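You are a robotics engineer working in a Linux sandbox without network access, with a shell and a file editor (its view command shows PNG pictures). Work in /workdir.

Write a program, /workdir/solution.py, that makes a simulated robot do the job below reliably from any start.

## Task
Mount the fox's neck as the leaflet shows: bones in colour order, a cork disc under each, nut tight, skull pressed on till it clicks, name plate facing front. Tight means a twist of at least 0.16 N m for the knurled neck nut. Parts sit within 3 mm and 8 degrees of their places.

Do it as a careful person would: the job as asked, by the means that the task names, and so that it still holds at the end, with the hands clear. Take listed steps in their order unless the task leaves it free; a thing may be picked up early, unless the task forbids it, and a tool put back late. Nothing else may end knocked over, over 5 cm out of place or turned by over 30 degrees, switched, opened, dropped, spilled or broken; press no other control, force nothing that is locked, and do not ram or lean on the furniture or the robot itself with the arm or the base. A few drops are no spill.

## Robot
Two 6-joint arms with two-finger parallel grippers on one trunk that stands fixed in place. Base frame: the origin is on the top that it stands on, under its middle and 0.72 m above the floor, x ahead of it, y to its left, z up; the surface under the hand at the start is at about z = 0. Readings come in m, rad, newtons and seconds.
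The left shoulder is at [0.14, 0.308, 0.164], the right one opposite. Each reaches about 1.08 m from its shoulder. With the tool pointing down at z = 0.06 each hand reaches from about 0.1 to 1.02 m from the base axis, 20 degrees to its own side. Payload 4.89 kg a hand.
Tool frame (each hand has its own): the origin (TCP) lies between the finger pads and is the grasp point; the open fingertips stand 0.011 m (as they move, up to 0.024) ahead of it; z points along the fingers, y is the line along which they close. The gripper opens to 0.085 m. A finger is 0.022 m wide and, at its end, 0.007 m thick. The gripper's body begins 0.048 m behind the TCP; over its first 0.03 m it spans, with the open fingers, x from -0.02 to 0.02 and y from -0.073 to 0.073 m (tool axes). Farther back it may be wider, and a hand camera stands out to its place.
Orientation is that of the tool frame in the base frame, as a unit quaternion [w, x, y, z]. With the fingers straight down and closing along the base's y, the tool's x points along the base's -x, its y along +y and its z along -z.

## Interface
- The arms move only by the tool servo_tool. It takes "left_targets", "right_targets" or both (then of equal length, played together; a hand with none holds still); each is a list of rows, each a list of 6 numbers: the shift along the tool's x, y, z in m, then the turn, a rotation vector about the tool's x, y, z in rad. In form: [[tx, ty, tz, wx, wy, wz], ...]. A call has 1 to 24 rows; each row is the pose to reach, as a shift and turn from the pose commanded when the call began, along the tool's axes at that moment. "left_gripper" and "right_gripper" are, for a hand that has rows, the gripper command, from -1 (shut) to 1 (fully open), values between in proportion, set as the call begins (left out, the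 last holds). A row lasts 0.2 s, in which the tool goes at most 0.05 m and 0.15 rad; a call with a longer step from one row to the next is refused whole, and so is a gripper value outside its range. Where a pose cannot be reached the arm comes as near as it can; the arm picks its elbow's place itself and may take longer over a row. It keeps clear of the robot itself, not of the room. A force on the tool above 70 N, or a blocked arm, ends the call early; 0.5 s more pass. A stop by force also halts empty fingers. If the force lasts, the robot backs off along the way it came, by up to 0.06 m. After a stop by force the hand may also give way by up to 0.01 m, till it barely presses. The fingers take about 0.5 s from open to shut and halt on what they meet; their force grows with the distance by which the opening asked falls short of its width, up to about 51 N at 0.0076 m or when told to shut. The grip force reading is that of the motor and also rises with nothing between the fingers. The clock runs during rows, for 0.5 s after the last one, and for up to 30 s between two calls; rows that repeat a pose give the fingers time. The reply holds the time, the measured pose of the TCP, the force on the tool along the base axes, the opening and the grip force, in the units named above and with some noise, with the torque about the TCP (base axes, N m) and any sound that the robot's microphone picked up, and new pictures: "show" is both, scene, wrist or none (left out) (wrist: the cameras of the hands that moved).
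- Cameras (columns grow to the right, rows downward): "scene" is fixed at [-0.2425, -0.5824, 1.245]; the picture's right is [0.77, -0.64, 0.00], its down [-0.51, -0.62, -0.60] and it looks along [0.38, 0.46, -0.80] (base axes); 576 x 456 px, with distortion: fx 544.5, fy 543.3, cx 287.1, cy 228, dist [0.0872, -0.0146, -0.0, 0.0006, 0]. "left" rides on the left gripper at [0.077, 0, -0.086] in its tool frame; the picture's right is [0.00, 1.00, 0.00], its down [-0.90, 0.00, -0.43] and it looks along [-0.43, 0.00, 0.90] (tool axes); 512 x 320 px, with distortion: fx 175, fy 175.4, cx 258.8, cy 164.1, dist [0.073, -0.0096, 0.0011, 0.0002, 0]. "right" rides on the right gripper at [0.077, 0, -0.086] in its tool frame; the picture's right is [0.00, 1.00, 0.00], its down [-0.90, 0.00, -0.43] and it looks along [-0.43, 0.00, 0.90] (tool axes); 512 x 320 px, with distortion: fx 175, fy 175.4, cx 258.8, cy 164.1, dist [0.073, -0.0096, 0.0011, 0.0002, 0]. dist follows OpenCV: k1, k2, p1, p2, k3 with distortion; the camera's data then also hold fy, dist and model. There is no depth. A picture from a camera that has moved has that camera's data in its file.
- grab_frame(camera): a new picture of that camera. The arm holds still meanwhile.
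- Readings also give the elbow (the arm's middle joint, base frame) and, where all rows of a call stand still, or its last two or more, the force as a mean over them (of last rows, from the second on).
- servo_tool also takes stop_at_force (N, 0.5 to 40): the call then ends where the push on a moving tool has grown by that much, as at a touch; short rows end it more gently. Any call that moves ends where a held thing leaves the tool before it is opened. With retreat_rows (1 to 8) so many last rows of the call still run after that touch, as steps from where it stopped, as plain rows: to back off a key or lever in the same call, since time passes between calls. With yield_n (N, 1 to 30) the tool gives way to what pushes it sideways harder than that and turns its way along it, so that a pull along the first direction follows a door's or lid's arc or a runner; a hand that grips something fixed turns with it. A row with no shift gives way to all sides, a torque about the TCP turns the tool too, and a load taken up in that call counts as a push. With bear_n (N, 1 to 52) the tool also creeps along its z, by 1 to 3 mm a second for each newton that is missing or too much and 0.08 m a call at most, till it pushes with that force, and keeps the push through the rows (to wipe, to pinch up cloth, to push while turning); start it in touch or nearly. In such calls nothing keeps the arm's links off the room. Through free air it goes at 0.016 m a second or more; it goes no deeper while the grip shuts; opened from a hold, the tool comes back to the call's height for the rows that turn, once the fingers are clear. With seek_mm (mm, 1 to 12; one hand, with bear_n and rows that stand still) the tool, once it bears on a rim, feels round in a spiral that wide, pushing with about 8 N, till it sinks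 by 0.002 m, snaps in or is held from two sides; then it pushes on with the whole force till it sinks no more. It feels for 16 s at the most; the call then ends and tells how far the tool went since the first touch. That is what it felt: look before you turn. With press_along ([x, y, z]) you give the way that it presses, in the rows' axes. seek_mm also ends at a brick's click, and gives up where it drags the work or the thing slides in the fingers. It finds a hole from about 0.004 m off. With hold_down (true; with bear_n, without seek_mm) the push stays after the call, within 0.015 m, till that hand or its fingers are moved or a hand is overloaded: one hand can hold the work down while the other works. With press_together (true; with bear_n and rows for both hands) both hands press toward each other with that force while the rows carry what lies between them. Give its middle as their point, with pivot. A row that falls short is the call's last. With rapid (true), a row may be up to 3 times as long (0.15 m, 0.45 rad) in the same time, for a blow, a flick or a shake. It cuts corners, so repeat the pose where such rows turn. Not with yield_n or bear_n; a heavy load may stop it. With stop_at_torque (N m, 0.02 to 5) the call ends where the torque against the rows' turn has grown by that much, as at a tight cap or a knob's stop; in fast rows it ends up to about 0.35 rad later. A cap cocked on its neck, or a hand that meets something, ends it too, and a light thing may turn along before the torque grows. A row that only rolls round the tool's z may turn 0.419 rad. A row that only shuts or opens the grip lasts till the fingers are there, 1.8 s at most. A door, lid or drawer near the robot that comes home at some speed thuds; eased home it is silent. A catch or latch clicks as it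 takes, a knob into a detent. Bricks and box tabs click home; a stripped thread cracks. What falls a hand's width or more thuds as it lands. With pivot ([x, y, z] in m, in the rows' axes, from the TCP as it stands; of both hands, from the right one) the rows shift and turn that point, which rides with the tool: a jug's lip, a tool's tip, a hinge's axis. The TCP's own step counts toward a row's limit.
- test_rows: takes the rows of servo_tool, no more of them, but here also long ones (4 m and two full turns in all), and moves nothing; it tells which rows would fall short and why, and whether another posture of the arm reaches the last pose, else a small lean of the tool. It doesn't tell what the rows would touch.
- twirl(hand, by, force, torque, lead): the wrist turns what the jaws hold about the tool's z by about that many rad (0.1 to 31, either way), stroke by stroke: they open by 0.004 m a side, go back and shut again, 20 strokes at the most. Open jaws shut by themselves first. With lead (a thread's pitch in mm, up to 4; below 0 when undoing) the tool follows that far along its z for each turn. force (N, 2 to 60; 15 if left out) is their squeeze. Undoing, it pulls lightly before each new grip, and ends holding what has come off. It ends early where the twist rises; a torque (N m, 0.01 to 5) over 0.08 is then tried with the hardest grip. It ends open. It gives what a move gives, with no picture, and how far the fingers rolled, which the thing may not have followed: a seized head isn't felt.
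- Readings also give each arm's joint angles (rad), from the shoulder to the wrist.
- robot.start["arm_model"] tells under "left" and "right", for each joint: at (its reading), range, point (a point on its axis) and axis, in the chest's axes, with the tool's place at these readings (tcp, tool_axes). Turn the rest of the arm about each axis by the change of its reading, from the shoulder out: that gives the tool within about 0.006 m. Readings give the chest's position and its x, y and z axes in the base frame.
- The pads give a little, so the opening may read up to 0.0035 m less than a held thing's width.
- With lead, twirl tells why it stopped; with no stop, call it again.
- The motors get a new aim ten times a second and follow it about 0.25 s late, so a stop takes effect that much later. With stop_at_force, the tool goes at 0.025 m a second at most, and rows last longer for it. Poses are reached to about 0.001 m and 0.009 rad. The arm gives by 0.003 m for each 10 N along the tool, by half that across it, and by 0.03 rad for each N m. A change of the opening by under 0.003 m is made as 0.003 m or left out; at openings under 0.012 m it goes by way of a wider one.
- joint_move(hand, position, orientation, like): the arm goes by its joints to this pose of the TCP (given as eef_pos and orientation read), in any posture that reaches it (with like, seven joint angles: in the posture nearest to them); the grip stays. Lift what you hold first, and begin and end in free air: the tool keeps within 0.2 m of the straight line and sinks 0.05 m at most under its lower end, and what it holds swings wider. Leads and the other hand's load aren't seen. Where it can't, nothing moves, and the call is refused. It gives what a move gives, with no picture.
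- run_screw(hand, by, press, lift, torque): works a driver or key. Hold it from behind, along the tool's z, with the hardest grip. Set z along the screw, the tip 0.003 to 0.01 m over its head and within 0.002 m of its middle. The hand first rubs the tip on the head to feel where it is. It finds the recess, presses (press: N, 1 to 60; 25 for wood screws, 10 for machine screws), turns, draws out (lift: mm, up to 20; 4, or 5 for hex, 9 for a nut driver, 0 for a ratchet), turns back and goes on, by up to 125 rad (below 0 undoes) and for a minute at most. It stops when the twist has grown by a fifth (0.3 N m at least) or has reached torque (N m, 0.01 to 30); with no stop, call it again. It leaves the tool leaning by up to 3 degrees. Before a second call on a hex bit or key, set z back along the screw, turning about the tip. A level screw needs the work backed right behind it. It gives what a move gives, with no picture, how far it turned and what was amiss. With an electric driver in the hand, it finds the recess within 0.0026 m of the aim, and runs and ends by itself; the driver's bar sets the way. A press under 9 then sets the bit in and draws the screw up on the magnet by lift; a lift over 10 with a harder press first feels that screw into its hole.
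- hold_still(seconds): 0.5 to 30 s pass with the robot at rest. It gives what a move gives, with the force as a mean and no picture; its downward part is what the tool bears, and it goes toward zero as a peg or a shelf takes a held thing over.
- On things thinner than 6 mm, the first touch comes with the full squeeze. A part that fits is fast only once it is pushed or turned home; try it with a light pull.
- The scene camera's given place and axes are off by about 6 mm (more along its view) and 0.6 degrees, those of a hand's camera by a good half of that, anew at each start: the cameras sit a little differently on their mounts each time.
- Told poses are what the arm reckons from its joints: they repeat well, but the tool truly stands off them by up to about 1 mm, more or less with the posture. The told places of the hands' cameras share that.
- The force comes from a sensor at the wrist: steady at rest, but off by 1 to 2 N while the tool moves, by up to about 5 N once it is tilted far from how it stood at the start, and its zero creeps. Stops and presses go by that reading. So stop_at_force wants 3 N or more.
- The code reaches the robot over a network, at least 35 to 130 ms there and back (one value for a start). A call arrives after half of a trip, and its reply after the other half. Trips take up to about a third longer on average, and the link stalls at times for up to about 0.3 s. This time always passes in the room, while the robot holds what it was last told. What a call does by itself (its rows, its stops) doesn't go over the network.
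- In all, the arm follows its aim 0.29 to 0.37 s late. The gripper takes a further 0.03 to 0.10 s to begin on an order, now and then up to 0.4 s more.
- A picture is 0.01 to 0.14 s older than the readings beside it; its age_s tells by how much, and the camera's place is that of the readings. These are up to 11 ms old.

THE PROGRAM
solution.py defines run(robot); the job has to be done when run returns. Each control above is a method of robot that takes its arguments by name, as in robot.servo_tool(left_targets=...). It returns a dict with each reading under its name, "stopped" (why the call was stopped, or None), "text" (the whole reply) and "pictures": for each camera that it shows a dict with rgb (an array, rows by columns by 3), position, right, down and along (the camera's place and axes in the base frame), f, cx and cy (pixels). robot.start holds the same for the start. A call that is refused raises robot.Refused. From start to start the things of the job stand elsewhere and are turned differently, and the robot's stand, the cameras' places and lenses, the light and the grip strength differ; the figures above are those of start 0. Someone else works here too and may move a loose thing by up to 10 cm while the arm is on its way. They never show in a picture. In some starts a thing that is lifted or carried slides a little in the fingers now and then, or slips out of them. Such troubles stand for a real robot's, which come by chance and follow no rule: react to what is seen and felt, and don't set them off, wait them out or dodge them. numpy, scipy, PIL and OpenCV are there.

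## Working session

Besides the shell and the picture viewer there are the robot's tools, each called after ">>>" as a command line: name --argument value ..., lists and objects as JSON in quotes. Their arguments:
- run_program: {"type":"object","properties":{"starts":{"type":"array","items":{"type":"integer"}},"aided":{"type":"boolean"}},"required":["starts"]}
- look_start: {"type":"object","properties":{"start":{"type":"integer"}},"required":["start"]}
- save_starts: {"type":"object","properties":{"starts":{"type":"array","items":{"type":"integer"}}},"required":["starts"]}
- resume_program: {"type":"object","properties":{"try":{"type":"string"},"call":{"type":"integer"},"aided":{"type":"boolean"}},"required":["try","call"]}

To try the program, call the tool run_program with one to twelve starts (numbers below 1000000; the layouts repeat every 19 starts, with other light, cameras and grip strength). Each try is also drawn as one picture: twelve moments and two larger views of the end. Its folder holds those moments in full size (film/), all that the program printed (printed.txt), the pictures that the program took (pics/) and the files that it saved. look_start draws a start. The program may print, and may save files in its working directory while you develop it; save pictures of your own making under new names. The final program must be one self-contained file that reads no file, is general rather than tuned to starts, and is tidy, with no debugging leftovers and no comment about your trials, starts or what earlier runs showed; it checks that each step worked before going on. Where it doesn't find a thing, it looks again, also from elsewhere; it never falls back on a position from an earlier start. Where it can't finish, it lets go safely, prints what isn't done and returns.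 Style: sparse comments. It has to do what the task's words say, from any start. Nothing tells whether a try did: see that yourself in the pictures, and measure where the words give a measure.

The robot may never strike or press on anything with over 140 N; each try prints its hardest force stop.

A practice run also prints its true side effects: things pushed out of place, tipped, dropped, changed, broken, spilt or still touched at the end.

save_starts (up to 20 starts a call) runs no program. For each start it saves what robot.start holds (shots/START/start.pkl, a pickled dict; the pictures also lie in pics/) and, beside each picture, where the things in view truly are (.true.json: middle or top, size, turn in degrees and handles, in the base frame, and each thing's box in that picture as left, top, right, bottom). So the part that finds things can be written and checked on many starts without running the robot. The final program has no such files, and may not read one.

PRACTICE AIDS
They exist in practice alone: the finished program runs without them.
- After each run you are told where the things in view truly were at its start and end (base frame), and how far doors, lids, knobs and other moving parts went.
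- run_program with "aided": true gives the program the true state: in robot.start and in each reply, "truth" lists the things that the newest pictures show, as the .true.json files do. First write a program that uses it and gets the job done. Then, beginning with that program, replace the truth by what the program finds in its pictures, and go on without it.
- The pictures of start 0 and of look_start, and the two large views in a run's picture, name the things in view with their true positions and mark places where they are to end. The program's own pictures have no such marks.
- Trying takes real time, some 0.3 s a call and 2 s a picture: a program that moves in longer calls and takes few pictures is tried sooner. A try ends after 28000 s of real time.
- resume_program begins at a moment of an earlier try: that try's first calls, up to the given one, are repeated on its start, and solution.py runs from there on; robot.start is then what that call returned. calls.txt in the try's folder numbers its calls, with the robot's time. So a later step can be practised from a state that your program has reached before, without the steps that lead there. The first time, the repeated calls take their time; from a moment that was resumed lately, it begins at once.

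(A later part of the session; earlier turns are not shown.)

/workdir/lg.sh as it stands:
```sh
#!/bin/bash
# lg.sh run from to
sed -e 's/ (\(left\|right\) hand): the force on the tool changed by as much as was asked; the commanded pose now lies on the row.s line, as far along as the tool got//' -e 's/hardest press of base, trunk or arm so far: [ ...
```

View /workdir/start0/pics/000_scene.png

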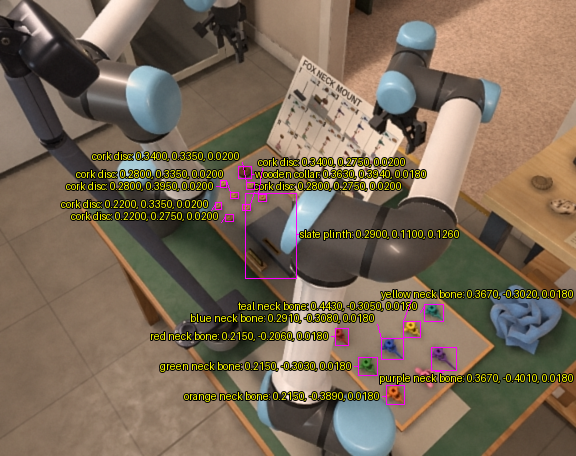

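```bash
cd /workdir && ./lg.sh 016_start4 18 99 230 | tail -62; ls runs/016_start4 | grep -v '^v0\|^state' ; cat runs/016_start4/printed.txt | tail -20
```

```text
   view v064
1255.4 l 16 T [270.2 489.9 299.6] e [ 0.2 -0.1 -0.4] F [ 1.  -1.6  1.7] w 85.2
1259.6 r 15 T [ 437.3 -249.6  285.6] e [0.1 0.4 0.2] F [-0.2  0.9  0.3] w 85.2
   view v065
1262.1 r 8 T [436.6 -79.9 335.6] e [-0.6  0.1  0.2] F [-0.3 -0.5  0. ] w 85.2
   view v066
1273.0 r 15 T [ 350.4 -359.6  300.9] e [0.4 0.4 0.9] F [1.1 0.7 1.9] w 85.2
1276.5 l 14 T [302.5 120.5 323.8] e [0.2 0.5 0.2] F [ 0.1 -0.8  0.9] w 85.2
   view v067
1279.8 l 12 T [495.8 360.  307.7] e [ 0.3  0.  -0.4] F [-0.1 -1.3  1.8] w 85.2
   view v068
1289.6 l 11 T [269.8 490.  299.7] e [-0.2  0.  -0.3] F [ 1.1 -1.1  1.9] w 85.2
1293.6 r 16 T [ 301.8 -120.5  323.8] e [-0.5 -0.5  0.2] F [-0.2  0.7  0.7] w 85.2
   view v069
1296.9 r 12 T [ 495.7 -359.9  308.2] e [0.2 0.1 0.1] F [0.1 0.8 0.1] w 85.2
   view v070
TROUBLE the skull was not found
STEP 19 skull
1307.8 r 14 T [ 349.9 -359.7  300. ] e [-0.1  0.3  0. ] F [0.8 1.3 1.6] w 85.2
1310.9 l 12 T [437.1 249.1 285.9] e [-0.1 -0.9  0.5] F [-0.3 -0.5  1.3] w 85.2
   view v071
1313.4 l 8 T [436.7  80.  335.5] e [-0.5  0.   0.1] F [-0.2 -0.9  1.3] w 85.2
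   view v072
1324.8 l 16 T [270.5 490.2 300.5] e [0.5 0.2 0.5] F [ 0.6 -1.5  1.6] w 85.2
1328.5 r 15 T [ 436.9 -249.8  285.5] e [-0.3  0.2  0.1] F [-0.8  0.7  0. ] w 85.2
   view v073
1331.0 r 8 T [436.6 -79.6 335.7] e [-0.6  0.4  0.3] F [ 0.7 -0.4  0.2] w 85.2
   view v074
1342.6 r 15 T [ 350.3 -359.8  299.7] e [ 0.3  0.2 -0.3] F [0.4 1.1 1.4] w 85.2
1346.1 l 14 T [302.1 120.4 323.3] e [-0.2  0.4 -0.3] F [-0.5 -0.3  0.7] w 85.2
   view v075
1349.4 l 12 T [495.  360.  307.4] e [-0.5  0.  -0.7] F [ 0.4 -0.7  1.4] w 85.2
   view v076
1358.7 l 11 T [269.8 489.8 300. ] e [-0.2 -0.2  0. ] F [ 0.7 -0.9  1.2] w 85.2
1362.7 r 16 T [ 302.  -119.9  323.7] e [-0.3  0.1  0.1] F [ 0.5  0.5 -0.1] w 85.2
   view v077
1366.0 r 12 T [ 496.1 -360.2  307.7] e [ 0.6 -0.2 -0.4] F [ 0.3  1.2 -0.1] w 85.2
   view v078
TROUBLE the skull was not found
STEP 19 skull
1376.9 r 14 T [ 351.  -359.8  300. ] e [1.  0.2 0. ] F [1.1 1.3 1.9] w 85.2
1380.0 l 12 T [436.9 250.2 284.7] e [-0.3  0.2 -0.7] F [-0.4 -0.2  1.2] w 85.2
   view v079
1382.5 l 8 T [437.   79.6 335.1] e [-0.2 -0.4 -0.3] F [-0.2 -0.6  1.4] w 85.2
   view v080
1394.1 l 16 T [270.  490.3 299.9] e [ 0.   0.3 -0.1] F [ 1.2 -1.4  1.7] w 85.2
1397.8 r 15 T [ 437.  -249.3  285.6] e [-0.2  0.7  0.2] F [-0.1  0.3 -0.2] w 85.2
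   view v081
1400.3 r 8 T [436.4 -80.2 334.7] e [-0.8 -0.2 -0.7] F [0.5 0.5 0.3] w 85.2
   view v082
1411.6 r 15 T [ 349.9 -359.7  299.1] e [-0.1  0.3 -0.9] F [0.8 0.7 1.2] w 85.2
1415.1 l 14 T [302.2 119.5 323.6] e [-0.1 -0.5 -0. ] F [-0.1 -0.6  1. ] w 85.2
   view v083
1418.4 l 12 T [495.3 360.4 307.7] e [-0.2  0.4 -0.4] F [ 0.2 -1.3  1.5] w 85.2
   view v084
1428.1 l 11 T [269.6 489.8 300.4] e [-0.4 -0.2  0.4] F [ 0.8 -0.9  1.7] w 85.2
1432.0 r 16 T [ 302.  -119.8  323.5] e [-0.3  0.2 -0.1] F [-0.4  0.5 -0.2] w 85.2
   view v085
1435.3 r 12 T [ 495.  -361.   308.3] e [-0.5 -1.   0.2] F [ 0.2  0.7 -0.1] w 85.2
   view v086
TROUBLE the skull was not found
1446.2 r 14 T [ 350.  -359.7  300.3] e [0.  0.3 0.3] F [0.5 0.9 2.1] w 85.2
calls.txt
film
film.png
log.txt
pics
printed.txt
solution.py
teal bone: the part slipped out of the fingers
orange bone: the orange bone did not sit in the fingers as it should
skull: the part slipped out of the fingers
skull: the skull was not found
skull: the skull was not found
skull: the skull was not found
Not done: skull
```

```bash
cd /workdir && ./lg.sh 016_start5 18 99 330 | head -75
```

```text
STEP 18 nut
 839.4 r 20 T [438.3   9.4  95.4] e [ 0.2 -0.1 -0. ] F [ 0.9  0.3 -0.8] w 84.8
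   view v048
take nut [438.5  11.7   9. ] [0. 0. 0.] turn -3.14 tilt 0.00
 840.9 r 3 T [439.   12.5  70.4] e [ 0.5  0.8 -0. ] F [ 1.2  0.7 -0.2] w 36.4
 843.0 r 7 T [438.9  11.8  43.4] e [ 0.2 -0.2 -0. ] F [ 1.1  0.6 -0.9] w 36.4 4
 844.8 r 5 T [438.6  11.7  35.3] e [-0.1 -0.3 -0.1] F [ 1.4  0.4 -0.6] w 36.4 4
 846.3 r 3 T [438.6  11.7  35.3] e [-0.1 -0.3 -0.1] F [ 1.1  0.3 -0.5] w 26.0
 848.6 r 8 P [438.5  11.4  69.5] e [-0.1 -0.5  0.4] F [ 0.9  0.6 -1. ] w 26.0
 852.0 r 13 P [299.6  79.6 272.1] e [-0.4 -0.2  0.1] F [ 1.1  0.3 -1.2] w 26.0
   view v049
in hand nut [-1.4 -0.1  0. ] [0. 0. 0.] 0.63
 853.6 r 4 P [299.9  79.5 245.9] e [-0.1 -0.3 -0.1] F [ 1.1  1.1 -0.9] w 26.0
settle [ 0.1  0.2  0.1 -2.   0.   1.1]
 857.5 r 18 P [300.2  80.  225.1] e [0.2 0.3 4.1] F [ 1.5 -0.1 -0.3] w 26.0 4 stopped in row 16
 859.0 r 3 T [298.9  80.  251.3] e [ 0.2  0.3 -0.1] F [ 1.2  0.1 -0.3] w 35.6
 860.1 r 2 T [298.9  80.  249.3] e [0.2 0.3 0.3] F [ 1.3  0.2 -0.1] w 35.6
twirl [299.9  80.  247.3] yaw 3.14 ['chest axes: [[1.0, 0.0, 0.0], [0.0, 1.0, 0.0], [0.0, 0.0, 1.0]]', 'fingers rolled: 12.566', 'strokes: 6'] None ['stopped', 'text', 'time_s', 'chest position', 'chest axes', 'fingers rolled', 'strokes', 'pictures']
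 913.5 r 3 T [299.9  80.  247.4] e [0.  0.  0.1] F [ 1.1  0.2 -1.1] w 35.6
 914.6 r 2 T [298.8  79.5 249. ] e [ 0.1 -0.2 -0. ] F [ 1.1  0.7 -0.9] w 35.6
twirl [300.4  79.6 247.3] yaw 3.14 ['chest axes: [[1.0, 0.0, 0.0], [0.0, 1.0, 0.0], [0.0, 0.0, 1.0]]', 'fingers rolled: 12.566', 'strokes: 6'] None ['stopped', 'text', 'time_s', 'chest position', 'chest axes', 'fingers rolled', 'strokes', 'pictures']
 968.0 r 3 T [300.4  79.6 247.2] e [ 0.   0.  -0.1] F [ 1.4  0.4 -1.2] w 35.6
 969.1 r 2 T [299.2  79.2 249.4] e [ 0.5 -0.5  0.4] F [ 0.9  0.8 -1.1] w 35.6
twirl [300.   79.3 247.8] yaw -3.14 ['chest axes: [[1.0, 0.0, 0.0], [0.0, 1.0, 0.0], [0.0, 0.0, 1.0]]', 'fingers rolled: 12.566', 'strokes: 6'] None ['stopped', 'text', 'time_s', 'chest position', 'chest axes', 'fingers rolled', 'strokes', 'pictures']
1023.7 r 3 T [300.   79.3 247.8] e [0. 0. 0.] F [ 1.5  0.5 -1.5] w 36.0
1024.9 r 2 T [298.9  79.9 248.7] e [ 0.2  0.2 -0.3] F [ 1.6  0.9 -1. ] w 36.0
twirl [298.7  79.6 248.8] yaw 3.05 ['fingers rolled: 0.017', 'strokes: 2', 'stopped: the twist at the wrist rose to the torque asked for'] the twist at the wrist rose to the torque asked for ['stopped', 'text', 'time_s', 'chest position', 'chest axes', 'fingers rolled', 'strokes', 'pictures']
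1038.8 r 3 T [298.7  79.5 248.9] e [ 0.  -0.1  0.1] F [ 1.4 -0.2 -0.4] w 24.8
torque [ 40. 170. -30.]
1040.1 r 20 T [298.7  79.5 248.9] e [ 0.  -0.1  0.1] F [ 1.6  0.1 -0.2] w 24.8 0.18 stopped in row 4 (right hand): the torque grew by the amount asked; the commanded pose is now the measured one
torque [-10. 180.   0.] turned 0.000
1041.4 r 3 T [298.7  79.5 248.9] e [0. 0. 0.] F [ 1.   0.3 -0.6] w 24.8
torque [-40. 100.   0.] turned 0.002
1042.9 r 3 T [298.7  79.5 248.9] e [0. 0. 0.] F [ 1.1  0.3 -0.5] w 36.0
1044.7 r 5 T [298.5  79.7 309.2] e [-0.1 -0.   0.3] F [ 1.5  0.3 -1. ] w 36.0
1049.0 r 18 T [ 349.6 -359.7  299.6] e [-0.4  0.3 -0.4] F [ 2.5  2.4 -0.6] w 36.0
1053.0 l 14 T [375.4 143.4 137.5] e [-0.2 -0.1 -0.2] F [-0.3 -1.3  2. ] w 85.3
   view v050
STEP 19 skull
1057.3 l 17 T [403.8 148.3 126.9] e [-0.  -0.6 -0.8] F [ 0.4 -0.7  0.1] w 85.3
1059.6 l 8 T [430.2 141.1 112.4] e [-0.3 -0.7  0.4] F [ 0.5 -0.3  0.4] w 85.3
   view v051
1061.5 l 5 T [480.7 142.1 121.8] e [ 0.3  0.3 -0.3] F [ 0.7 -0.7  0.4] w 85.3
   view v052
second look 0.73
take skull [430.  140.7  10.9] [ 0.  -0.8 90.2] turn 0.00 tilt 0.00
1063.2 l 4 T [429.7 141.   85.7] e [ 0.  -0.3 -0.2] F [ 0.9 -0.7  0.1] w 68.4
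1065.4 l 7 T [430.  140.7  58.7] e [ 0.3 -0.5 -0.1] F [ 0.8 -0.5  0.4] w 68.4 4
1067.1 l 5 T [429.9 141.   50.6] e [ 0.2 -0.2 -0.3] F [ 0.7 -0.9  0. ] w 68.4 4
1068.6 l 3 T [429.8 141.   50.8] e [ 0.1 -0.2 -0.1] F [ 0.2 -0.8  0.4] w 42.0
1070.9 l 8 P [429.8 140.6  71.1] e [-0.2 -0.3  0.1] F [ 0.6 -0.7 -1. ] w 42.0
1073.7 l 10 P [299.7  79.8 276.4] e [-0.6 -0.3 -0.7] F [ 1.  -0.6 -0.4] w 42.0
   view v053
in hand skull [ 0.  -0.1  1.4] [-0.2  1.3  0.2] 0.48
1075.6 l 5 P [300.1  79.5 247.9] e [-0.1 -0.2 -0.1] F [ 1.  -0.6 -0.3] w 42.0
settle [ 0.1  0.3  0.1  2.4 -0.5 -3.5]
1076.7 l 2 P [300.2  79.6 247.7] e [-0.3 -0.3 -0.3] F [ 1.4 -0.8 -0.6] w 42.0
settle [ 0.   0.2  0.3 -3.3  5.   5.1]
1079.8 l 15 P [300.6  79.8 233.8] e [ 0.1 -0.1  5.8] F [ 0.7 -0.9  1.1] w 42.0 4 stopped in row 12
1080.9 l 2 P [300.8  79.7 233.5] e [ 0.3 -0.2  2.7] F [ 0.1 -0.1  7.7] w 42.0
1082.0 l 2 P [301.   79.8 233.4] e [ 0.5 -0.2  5.6] F [-0.5  0.9 12.8] w 42.0
1083.2 l 2 P [301.4  80.2 232.7] e [0.9 0.1 7.9] F [-1.6  3.6 19.6] w 42.0
1084.3 l 2 P [301.   80.9 232.1] e [ 0.3  0.7 10.3] F [-1.8  5.4 25.7] w 42.0 heard: snap
1086.6 l 3 T [300.5  80.7 270.7] e [ 0.3  0.5 10.4] F [ 0.7 -0.3  0.7] w 68.4
1088.4 l 5 T [300.4  78.4 320.2] e [ 0.1 -0.4 -0.1] F [ 1.  -0.4 -0.7] w 68.4
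1092.4 l 16 T [339.8 127.2 342. ] e [ 0.3  0.1 -0.2] F [-0.2 -1.4  0.9] w 85.3
1095.7 l 13 T [374.9 143.1 137.9] e [-0.7 -0.4  0.2] F [ 0.3 -1.3  2.1] w 85.3
   view v054
1099.4 l 14 T [270.  489.6 300.3] e [ 0.  -0.4  0.3] F [ 0.4 -1.  -0.3] w 85.3
```

```bash
cd /workdir && ./lg.sh 016_start5 0 4 200 | head -120
```

```text
STEP 0 collar
  71.9 l 11 T [433.1 308.9  93.8] e [-0.  -0.1  0.6] F [ 0.3 -1.8  2.4] w 85.3
   view v011
take collar [429.7 298.5   9. ] [0. 0. 0.] turn -2.02 tilt 0.87
  73.4 l 3 T [434.2 307.4  68.1] e [ 0.1 -0.4 -0.1] F [-0.4 -1.8  2.3] w 50.4
  75.5 l 7 T [434.3 307.7  41.2] e [0.2 0.1 0. ] F [-0.1 -1.4  2.9] w 50.4 4
  77.2 l 5 T [434.4 307.9  33.2] e [ 0.3  0.3 -0. ] F [-0.4 -1.4  3.1] w 50.4 4
  78.7 l 3 T [434.5 307.9  33.2] e [ 0.4  0.3 -0. ] F [-0.3 -1.7  3. ] w 39.2
  81.1 l 8 P [429.5 298.   68.8] e [-0.  -0.1 -0.2] F [-0.2 -1.3  2.2] w 39.2
  84.8 l 15 P [299.5  79.9 272.3] e [-0.6  0.1  0.2] F [-0.4 -1.1  1.8] w 39.2
   view v012
in hand collar [ 0.4  0.3 -0.7] [ 0.  -0.2  0. ] 0.88
  86.7 l 5 P [300.4  80.1 246. ] e [ 0.3  0.3 -0.1] F [-0.4 -1.1  2.2] w 38.8
settle [-0.1 -0.3  0.   0.5 -4.4  2.1]
  87.8 l 2 P [300.5  79.9 246.1] e [0.4 0.5 0. ] F [ 0.2 -0.7  2.4] w 38.8
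settle [-0.2 -0.2  0.   6.6  3.1  1.5]
  90.9 l 12 P [300.4  79.7 234.2] e [0.3 0.3 0.1] F [-0.2 -0.9  2.4] w 38.8 3.5
  95.1 l 17 P [300.5  79.7 204.1] e [0.4 0.3 0. ] F [ 0.  -1.5  2.5] w 38.8 4.5
  98.6 l 14 P [300.6  79.3 144.1] e [ 0.5 -0.1  0. ] F [-0.4 -1.2  2.5] w 38.8 4.5
 102.1 l 14 P [300.6  79.3  84.2] e [ 0.5 -0.1  0.1] F [-0.1 -1.   2.5] w 38.8 4.5
 105.0 l 11 P [300.6  79.2  38.7] e [ 0.5 -0.2  0.2] F [-0.1 -1.8  2.2] w 38.8 4.5
 107.0 l 6 P [300.6  79.1  32.9] e [ 0.5 -0.3  0.5] F [-0.5 -0.6  2.8] w 38.8 4.5
seated collar [ 0.3 -0.6 -0.2]
 108.5 l 3 T [306.1  88.6  57.8] e [ 0.5 -0.3  0.5] F [-0.6 -0.8  2.9] w 50.0
 110.4 l 6 T [330.5 127.7  96.4] e [0.3 0.2 0.3] F [-0.6 -1.6  2.5] w 50.0
STEP 1 name plate
 115.6 l 22 T [220.4 120.3 284.1] e [0.4 0.3 0.5] F [ 0.3 -0.6  0.4] w 84.8
 119.1 l 14 T [192.3 123.2 114.6] e [0.2 0.7 0.6] F [ 0.6 -0.4  0.5] w 84.8
   view v013
 121.0 l 5 T [242.5 123.4 124. ] e [ 0.4  0.1 -0.2] F [ 0.5 -0.3  0.5] w 84.8
   view v014
slot [245.9 110.6  24.1] 0.04681386794971117 0.91
second look 0.59
take name plate [192.2 110.5  14. ] [ 0.   0.  90.1] turn 0.00 tilt 0.00
 122.7 l 4 T [191.9 122.3  89. ] e [-0.3 -0.2 -0. ] F [0.6 0.1 0.6] w 31.2
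 124.8 l 7 T [191.8 122.5  62.3] e [-0.3  0.1  0.3] F [-0.2 -0.5  0.6] w 31.2 4
 126.5 l 5 T [192.1 122.3  54.4] e [ 0.  -0.1  0.4] F [ 0.2 -0.3  0.2] w 31.2 4
 128.1 l 3 T [192.1 122.2  54.5] e [ 0.  -0.2  0.5] F [0.1 0.  1. ] w 4.8
 130.4 l 8 P [191.9 110.6  73.7] e [-0.2 -0.1  0.2] F [ 0.  -0.1  0.2] w 4.8
 131.9 l 4 P [216.2 109.7  55. ] e [ 0.1  0.1 -0.1] F [ 0.  -0.6  0.4] w 4.8
   view v015
in hand name plate [-0.6 -0.  -0.7] [ 0.2 -0.8 -0. ] 0.83
 134.0 l 6 P [246.6 110.5  37. ] e [ 0.7 -0.1 -0.1] F [ 0.5 -0.5  0.6] w 4.8
settle [-0.7  0.1  0.1 -0.  -0.  -0.9]
 135.1 l 2 P [245.6 110.8  36.9] e [-0.   0.2 -0.1] F [ 0.4 -1.   0.3] w 4.8
settle [ 0.3 -0.2  0.2 -0.  -0.  -0.9]
 136.2 l 2 P [246.4 110.4  37.1] e [ 0.6 -0.1  0.4] F [ 0.2 -0.9  0.2] w 4.8
settle [-0.5  0.2 -0.  -0.  -0.  -0.9]
 137.3 l 2 P [245.6 111.2  36.8] e [0.1 0.5 0.3] F [ 0.3 -0.7 -0.2] w 4.8
 140.3 l 12 P [245.7 110.7  23.6] e [ 0.2 -0.   2.8] F [-0.5 -0.1  1.9] w 4.8 4 stopped in row 12
seated plate [-0.4  1.  -0.5]
 141.8 l 3 T [245.7 122.4  64. ] e [ 0.2 -0.  -0.1] F [-0.3  0.2  0.8] w 30.8
 143.7 l 6 T [245.6 122.7 124.7] e [0.2 0.4 0.6] F [-0.1 -1.   0.5] w 30.8
STEP 2 cork disc
 148.2 l 18 T [341.8 301.8 210.8] e [-0.6  0.6 -0.3] F [-1.4 -0.9  0.5] w 85.3
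 150.5 l 8 T [349.3 340.5  98.1] e [-0.   0.6 -0.4] F [-1.1 -1.   1.7] w 85.3
   view v016
take cork disc [339.9 334.7  18. ] [0. 0. 0.] turn -2.80 tilt 0.87
 152.0 l 3 T [350.  338.9  73.5] e [-0.6  0.4  0. ] F [-0.9 -0.9  1.6] w 34.4
 154.1 l 7 T [350.2 338.8  46.4] e [-0.2  0.2 -0.1] F [-1.5 -0.4  1.5] w 34.4 4
 156.0 l 6 T [350.4 339.   38.4] e [-0.   0.4 -0.1] F [-0.8 -1.7  1.7] w 34.4 4
 157.6 l 3 T [350.5 339.   38.4] e [ 0.1  0.4 -0.1] F [-0.8 -1.7  1.5] w 22.0
 159.9 l 8 P [339.7 335.1  77.5] e [-0.   0.4 -0.6] F [-0.8 -0.7  0.8] w 22.0
 163.7 l 15 P [300.2  79.7 272.5] e [ 0.  -0.   0.4] F [ 0.  -0.6  2.8] w 22.0
   view v017
in hand cork disc [-0.2  0.  -0.3] [ 0.  0. -0.] 0.65
 165.5 l 5 P [299.9  80.2 245.9] e [-0.3  0.4 -0.1] F [-0.7 -0.7  2.3] w 22.0
settle [ 0.3 -0.4  0.1 -0.3 -1.4 -2.4]
 166.6 l 2 P [300.3  79.2 245.8] e [-0.1 -0.4  0.2] F [-0.6 -1.   2.8] w 22.0
settle [-0.1  0.6  0.2 -0.3 -1.4 -2.4]
 167.8 l 2 P [300.8  80.2 246.1] e [0.3 0.1 0.3] F [-0.6 -1.6  2.2] w 22.0
settle [-0.5 -0.5 -0.1  4.4  6.2  6.3]
 168.9 l 2 P [299.4  79.7 245.7] e [-0.6 -0.1  0.4] F [-0.2 -1.5  2.2] w 22.0
 172.0 l 12 P [299.3  79.5 233.8] e [-0.7 -0.3  0.5] F [-0.1 -0.7  2.9] w 22.0 3.5
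 176.1 l 17 P [299.5  79.8 203.3] e [-0.5  0.   0. ] F [-0.4 -1.2  2.8] w 22.0 4.5
 179.7 l 14 P [300.   79.4 143.5] e [ 0.  -0.4  0.2] F [-0.6 -1.3  2.6] w 22.0 4.5
 183.2 l 14 P [299.9  79.9  83.4] e [-0.1  0.1  0.1] F [-1.  -0.8  2.3] w 22.0 4.5
 185.1 l 6 P [300.1  79.8  61.2] e [ 0.1  0.  -0.2] F [-0.6 -1.9  2.4] w 22.0 4.5
 186.8 l 5 P [300.1  79.9  55.9] e [0.1 0.1 0.2] F [-0.5 -0.8  2.6] w 22.0 4.5
seated cork disc [-0.1  0.1  4.9]
 188.3 l 3 T [306.   89.4  76.6] e [0.1 0.1 0.2] F [-0.4 -0.9  2.4] w 34.4
 190.1 l 5 T [330.4 127.3 115.1] e [ 0.1 -0.6 -0.2] F [-0.9 -1.4  2.2] w 34.4
STEP 3 purple bone
 193.8 l 15 T [270.6 489.9 300. ] e [ 0.6 -0.1  0. ] F [-0.7 -0.7  0.5] w 34.4
 196.7 r 10 T [ 361.  -381.3   92.4] e [-0.5 -0.3 -1. ] F [1.6 0.9 0.7] w 85.3
   view v018
take purple bone [ 366.  -395.8    9. ] [  0.    0.  -76.2] turn 0.00 tilt 0.87
 198.2 r 3 T [ 362.4 -383.7   68.1] e [-0.7  0.1 -0.3] F [ 1.6  1.3 -0.1] w 48.0
 200.3 r 7 T [ 362.7 -383.7   40.9] e [-0.1  0.  -0.4] F [1.8 0.5 0.2] w 48.0 4
 202.0 r 5 T [ 362.6 -383.5   32.7] e [-0.2  0.2 -0.7] F [1.9 1.1 0.1] w 48.0 4
 203.5 r 3 T [ 362.7 -383.5   32.7] e [-0.1  0.2 -0.7] F [1.9 1.1 0.5] w 38.0
 205.9 r 8 P [ 365.4 -395.8   69.2] e [-0.4  0.3 -0.5] F [ 1.3  1.1 -0.1] w 38.0
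 210.6 r 20 P [299.   79.2 272.6] e [-1.1 -0.6  0.7] F [1.9 0.9 0.5] w 38.0
   view v019
in hand purple bone [-0.4 -0.  -0.5] [ 0.  -0.1  0.3] 0.74
 212.5 r 5 P [299.4  79.5 246.1] e [-0.7 -0.3  0.2] F [1.9 1.3 0.5] w 38.0
settle [ 0.6  0.2 -0.1 -2.2  3.8  1.8]
 213.6 r 2 P [300.7  79.7 246.4] e [ 0.3 -0.2  0.4] F [1.9 1.2 0.5] w 38.0
settle [-0.7  0.  -0.4  6.  -0.7  2.3]
 214.8 r 2 P [299.5  79.5 245.9] e [-0.4 -0.4  0.4] F [1.8 1.5 0.4] w 38.0
settle [ 0.5  0.2  0.1 -2.2  2.8 -7.1]
 215.9 r 2 P [300.6  79.5 246.2] e [ 0.4 -0.6  0.7] F [1.5 1.6 0.8] w 38.0
 219.0 r 12 P [300.3  79.4 234.2] e [ 0.1 -0.7  0.7] F [1.9 1.3 0.8] w 38.0 3.5
 223.1 r 17 P [300.3  79.4 203.7] e [ 0.1 -0.7  0.2] F [2.1 1.6 0.7] w 38.0 4.5
 226.7 r 14 P [300.3  79.3 143.9] e [ 0.1 -0.8  0.4] F [1.5 1.5 0.8] w 38.0 4.5
 230.2 r 14 P [300.2  79.7  84. ] e [-0.  -0.4  0.5] F [2.2 1.4 0.4] w 38.0 4.5
 232.1 r 6 P [300.   79.5  60.3] e [-0.2 -0.6  0.3] F [1.7 1.3 1. ] w 38.0 4.5
 233.8 r 5 P [300.2  79.6  54.4] e [-0.  -0.5  0.3] F [2.2 1.5 1.8] w 38.0 4.5
seated purple bone [ 0.2 -0.1 -0.6]
 235.3 r 3 T [300.6  92.1  78.5] e [-0.  -0.5  0.2] F [2.2 1.4 1.9] w 48.0
 237.1 r 5 T [301.5 138.3 117.2] e [-0.4 -0.2  0.3] F [1.6 1.9 0.4] w 48.0
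```

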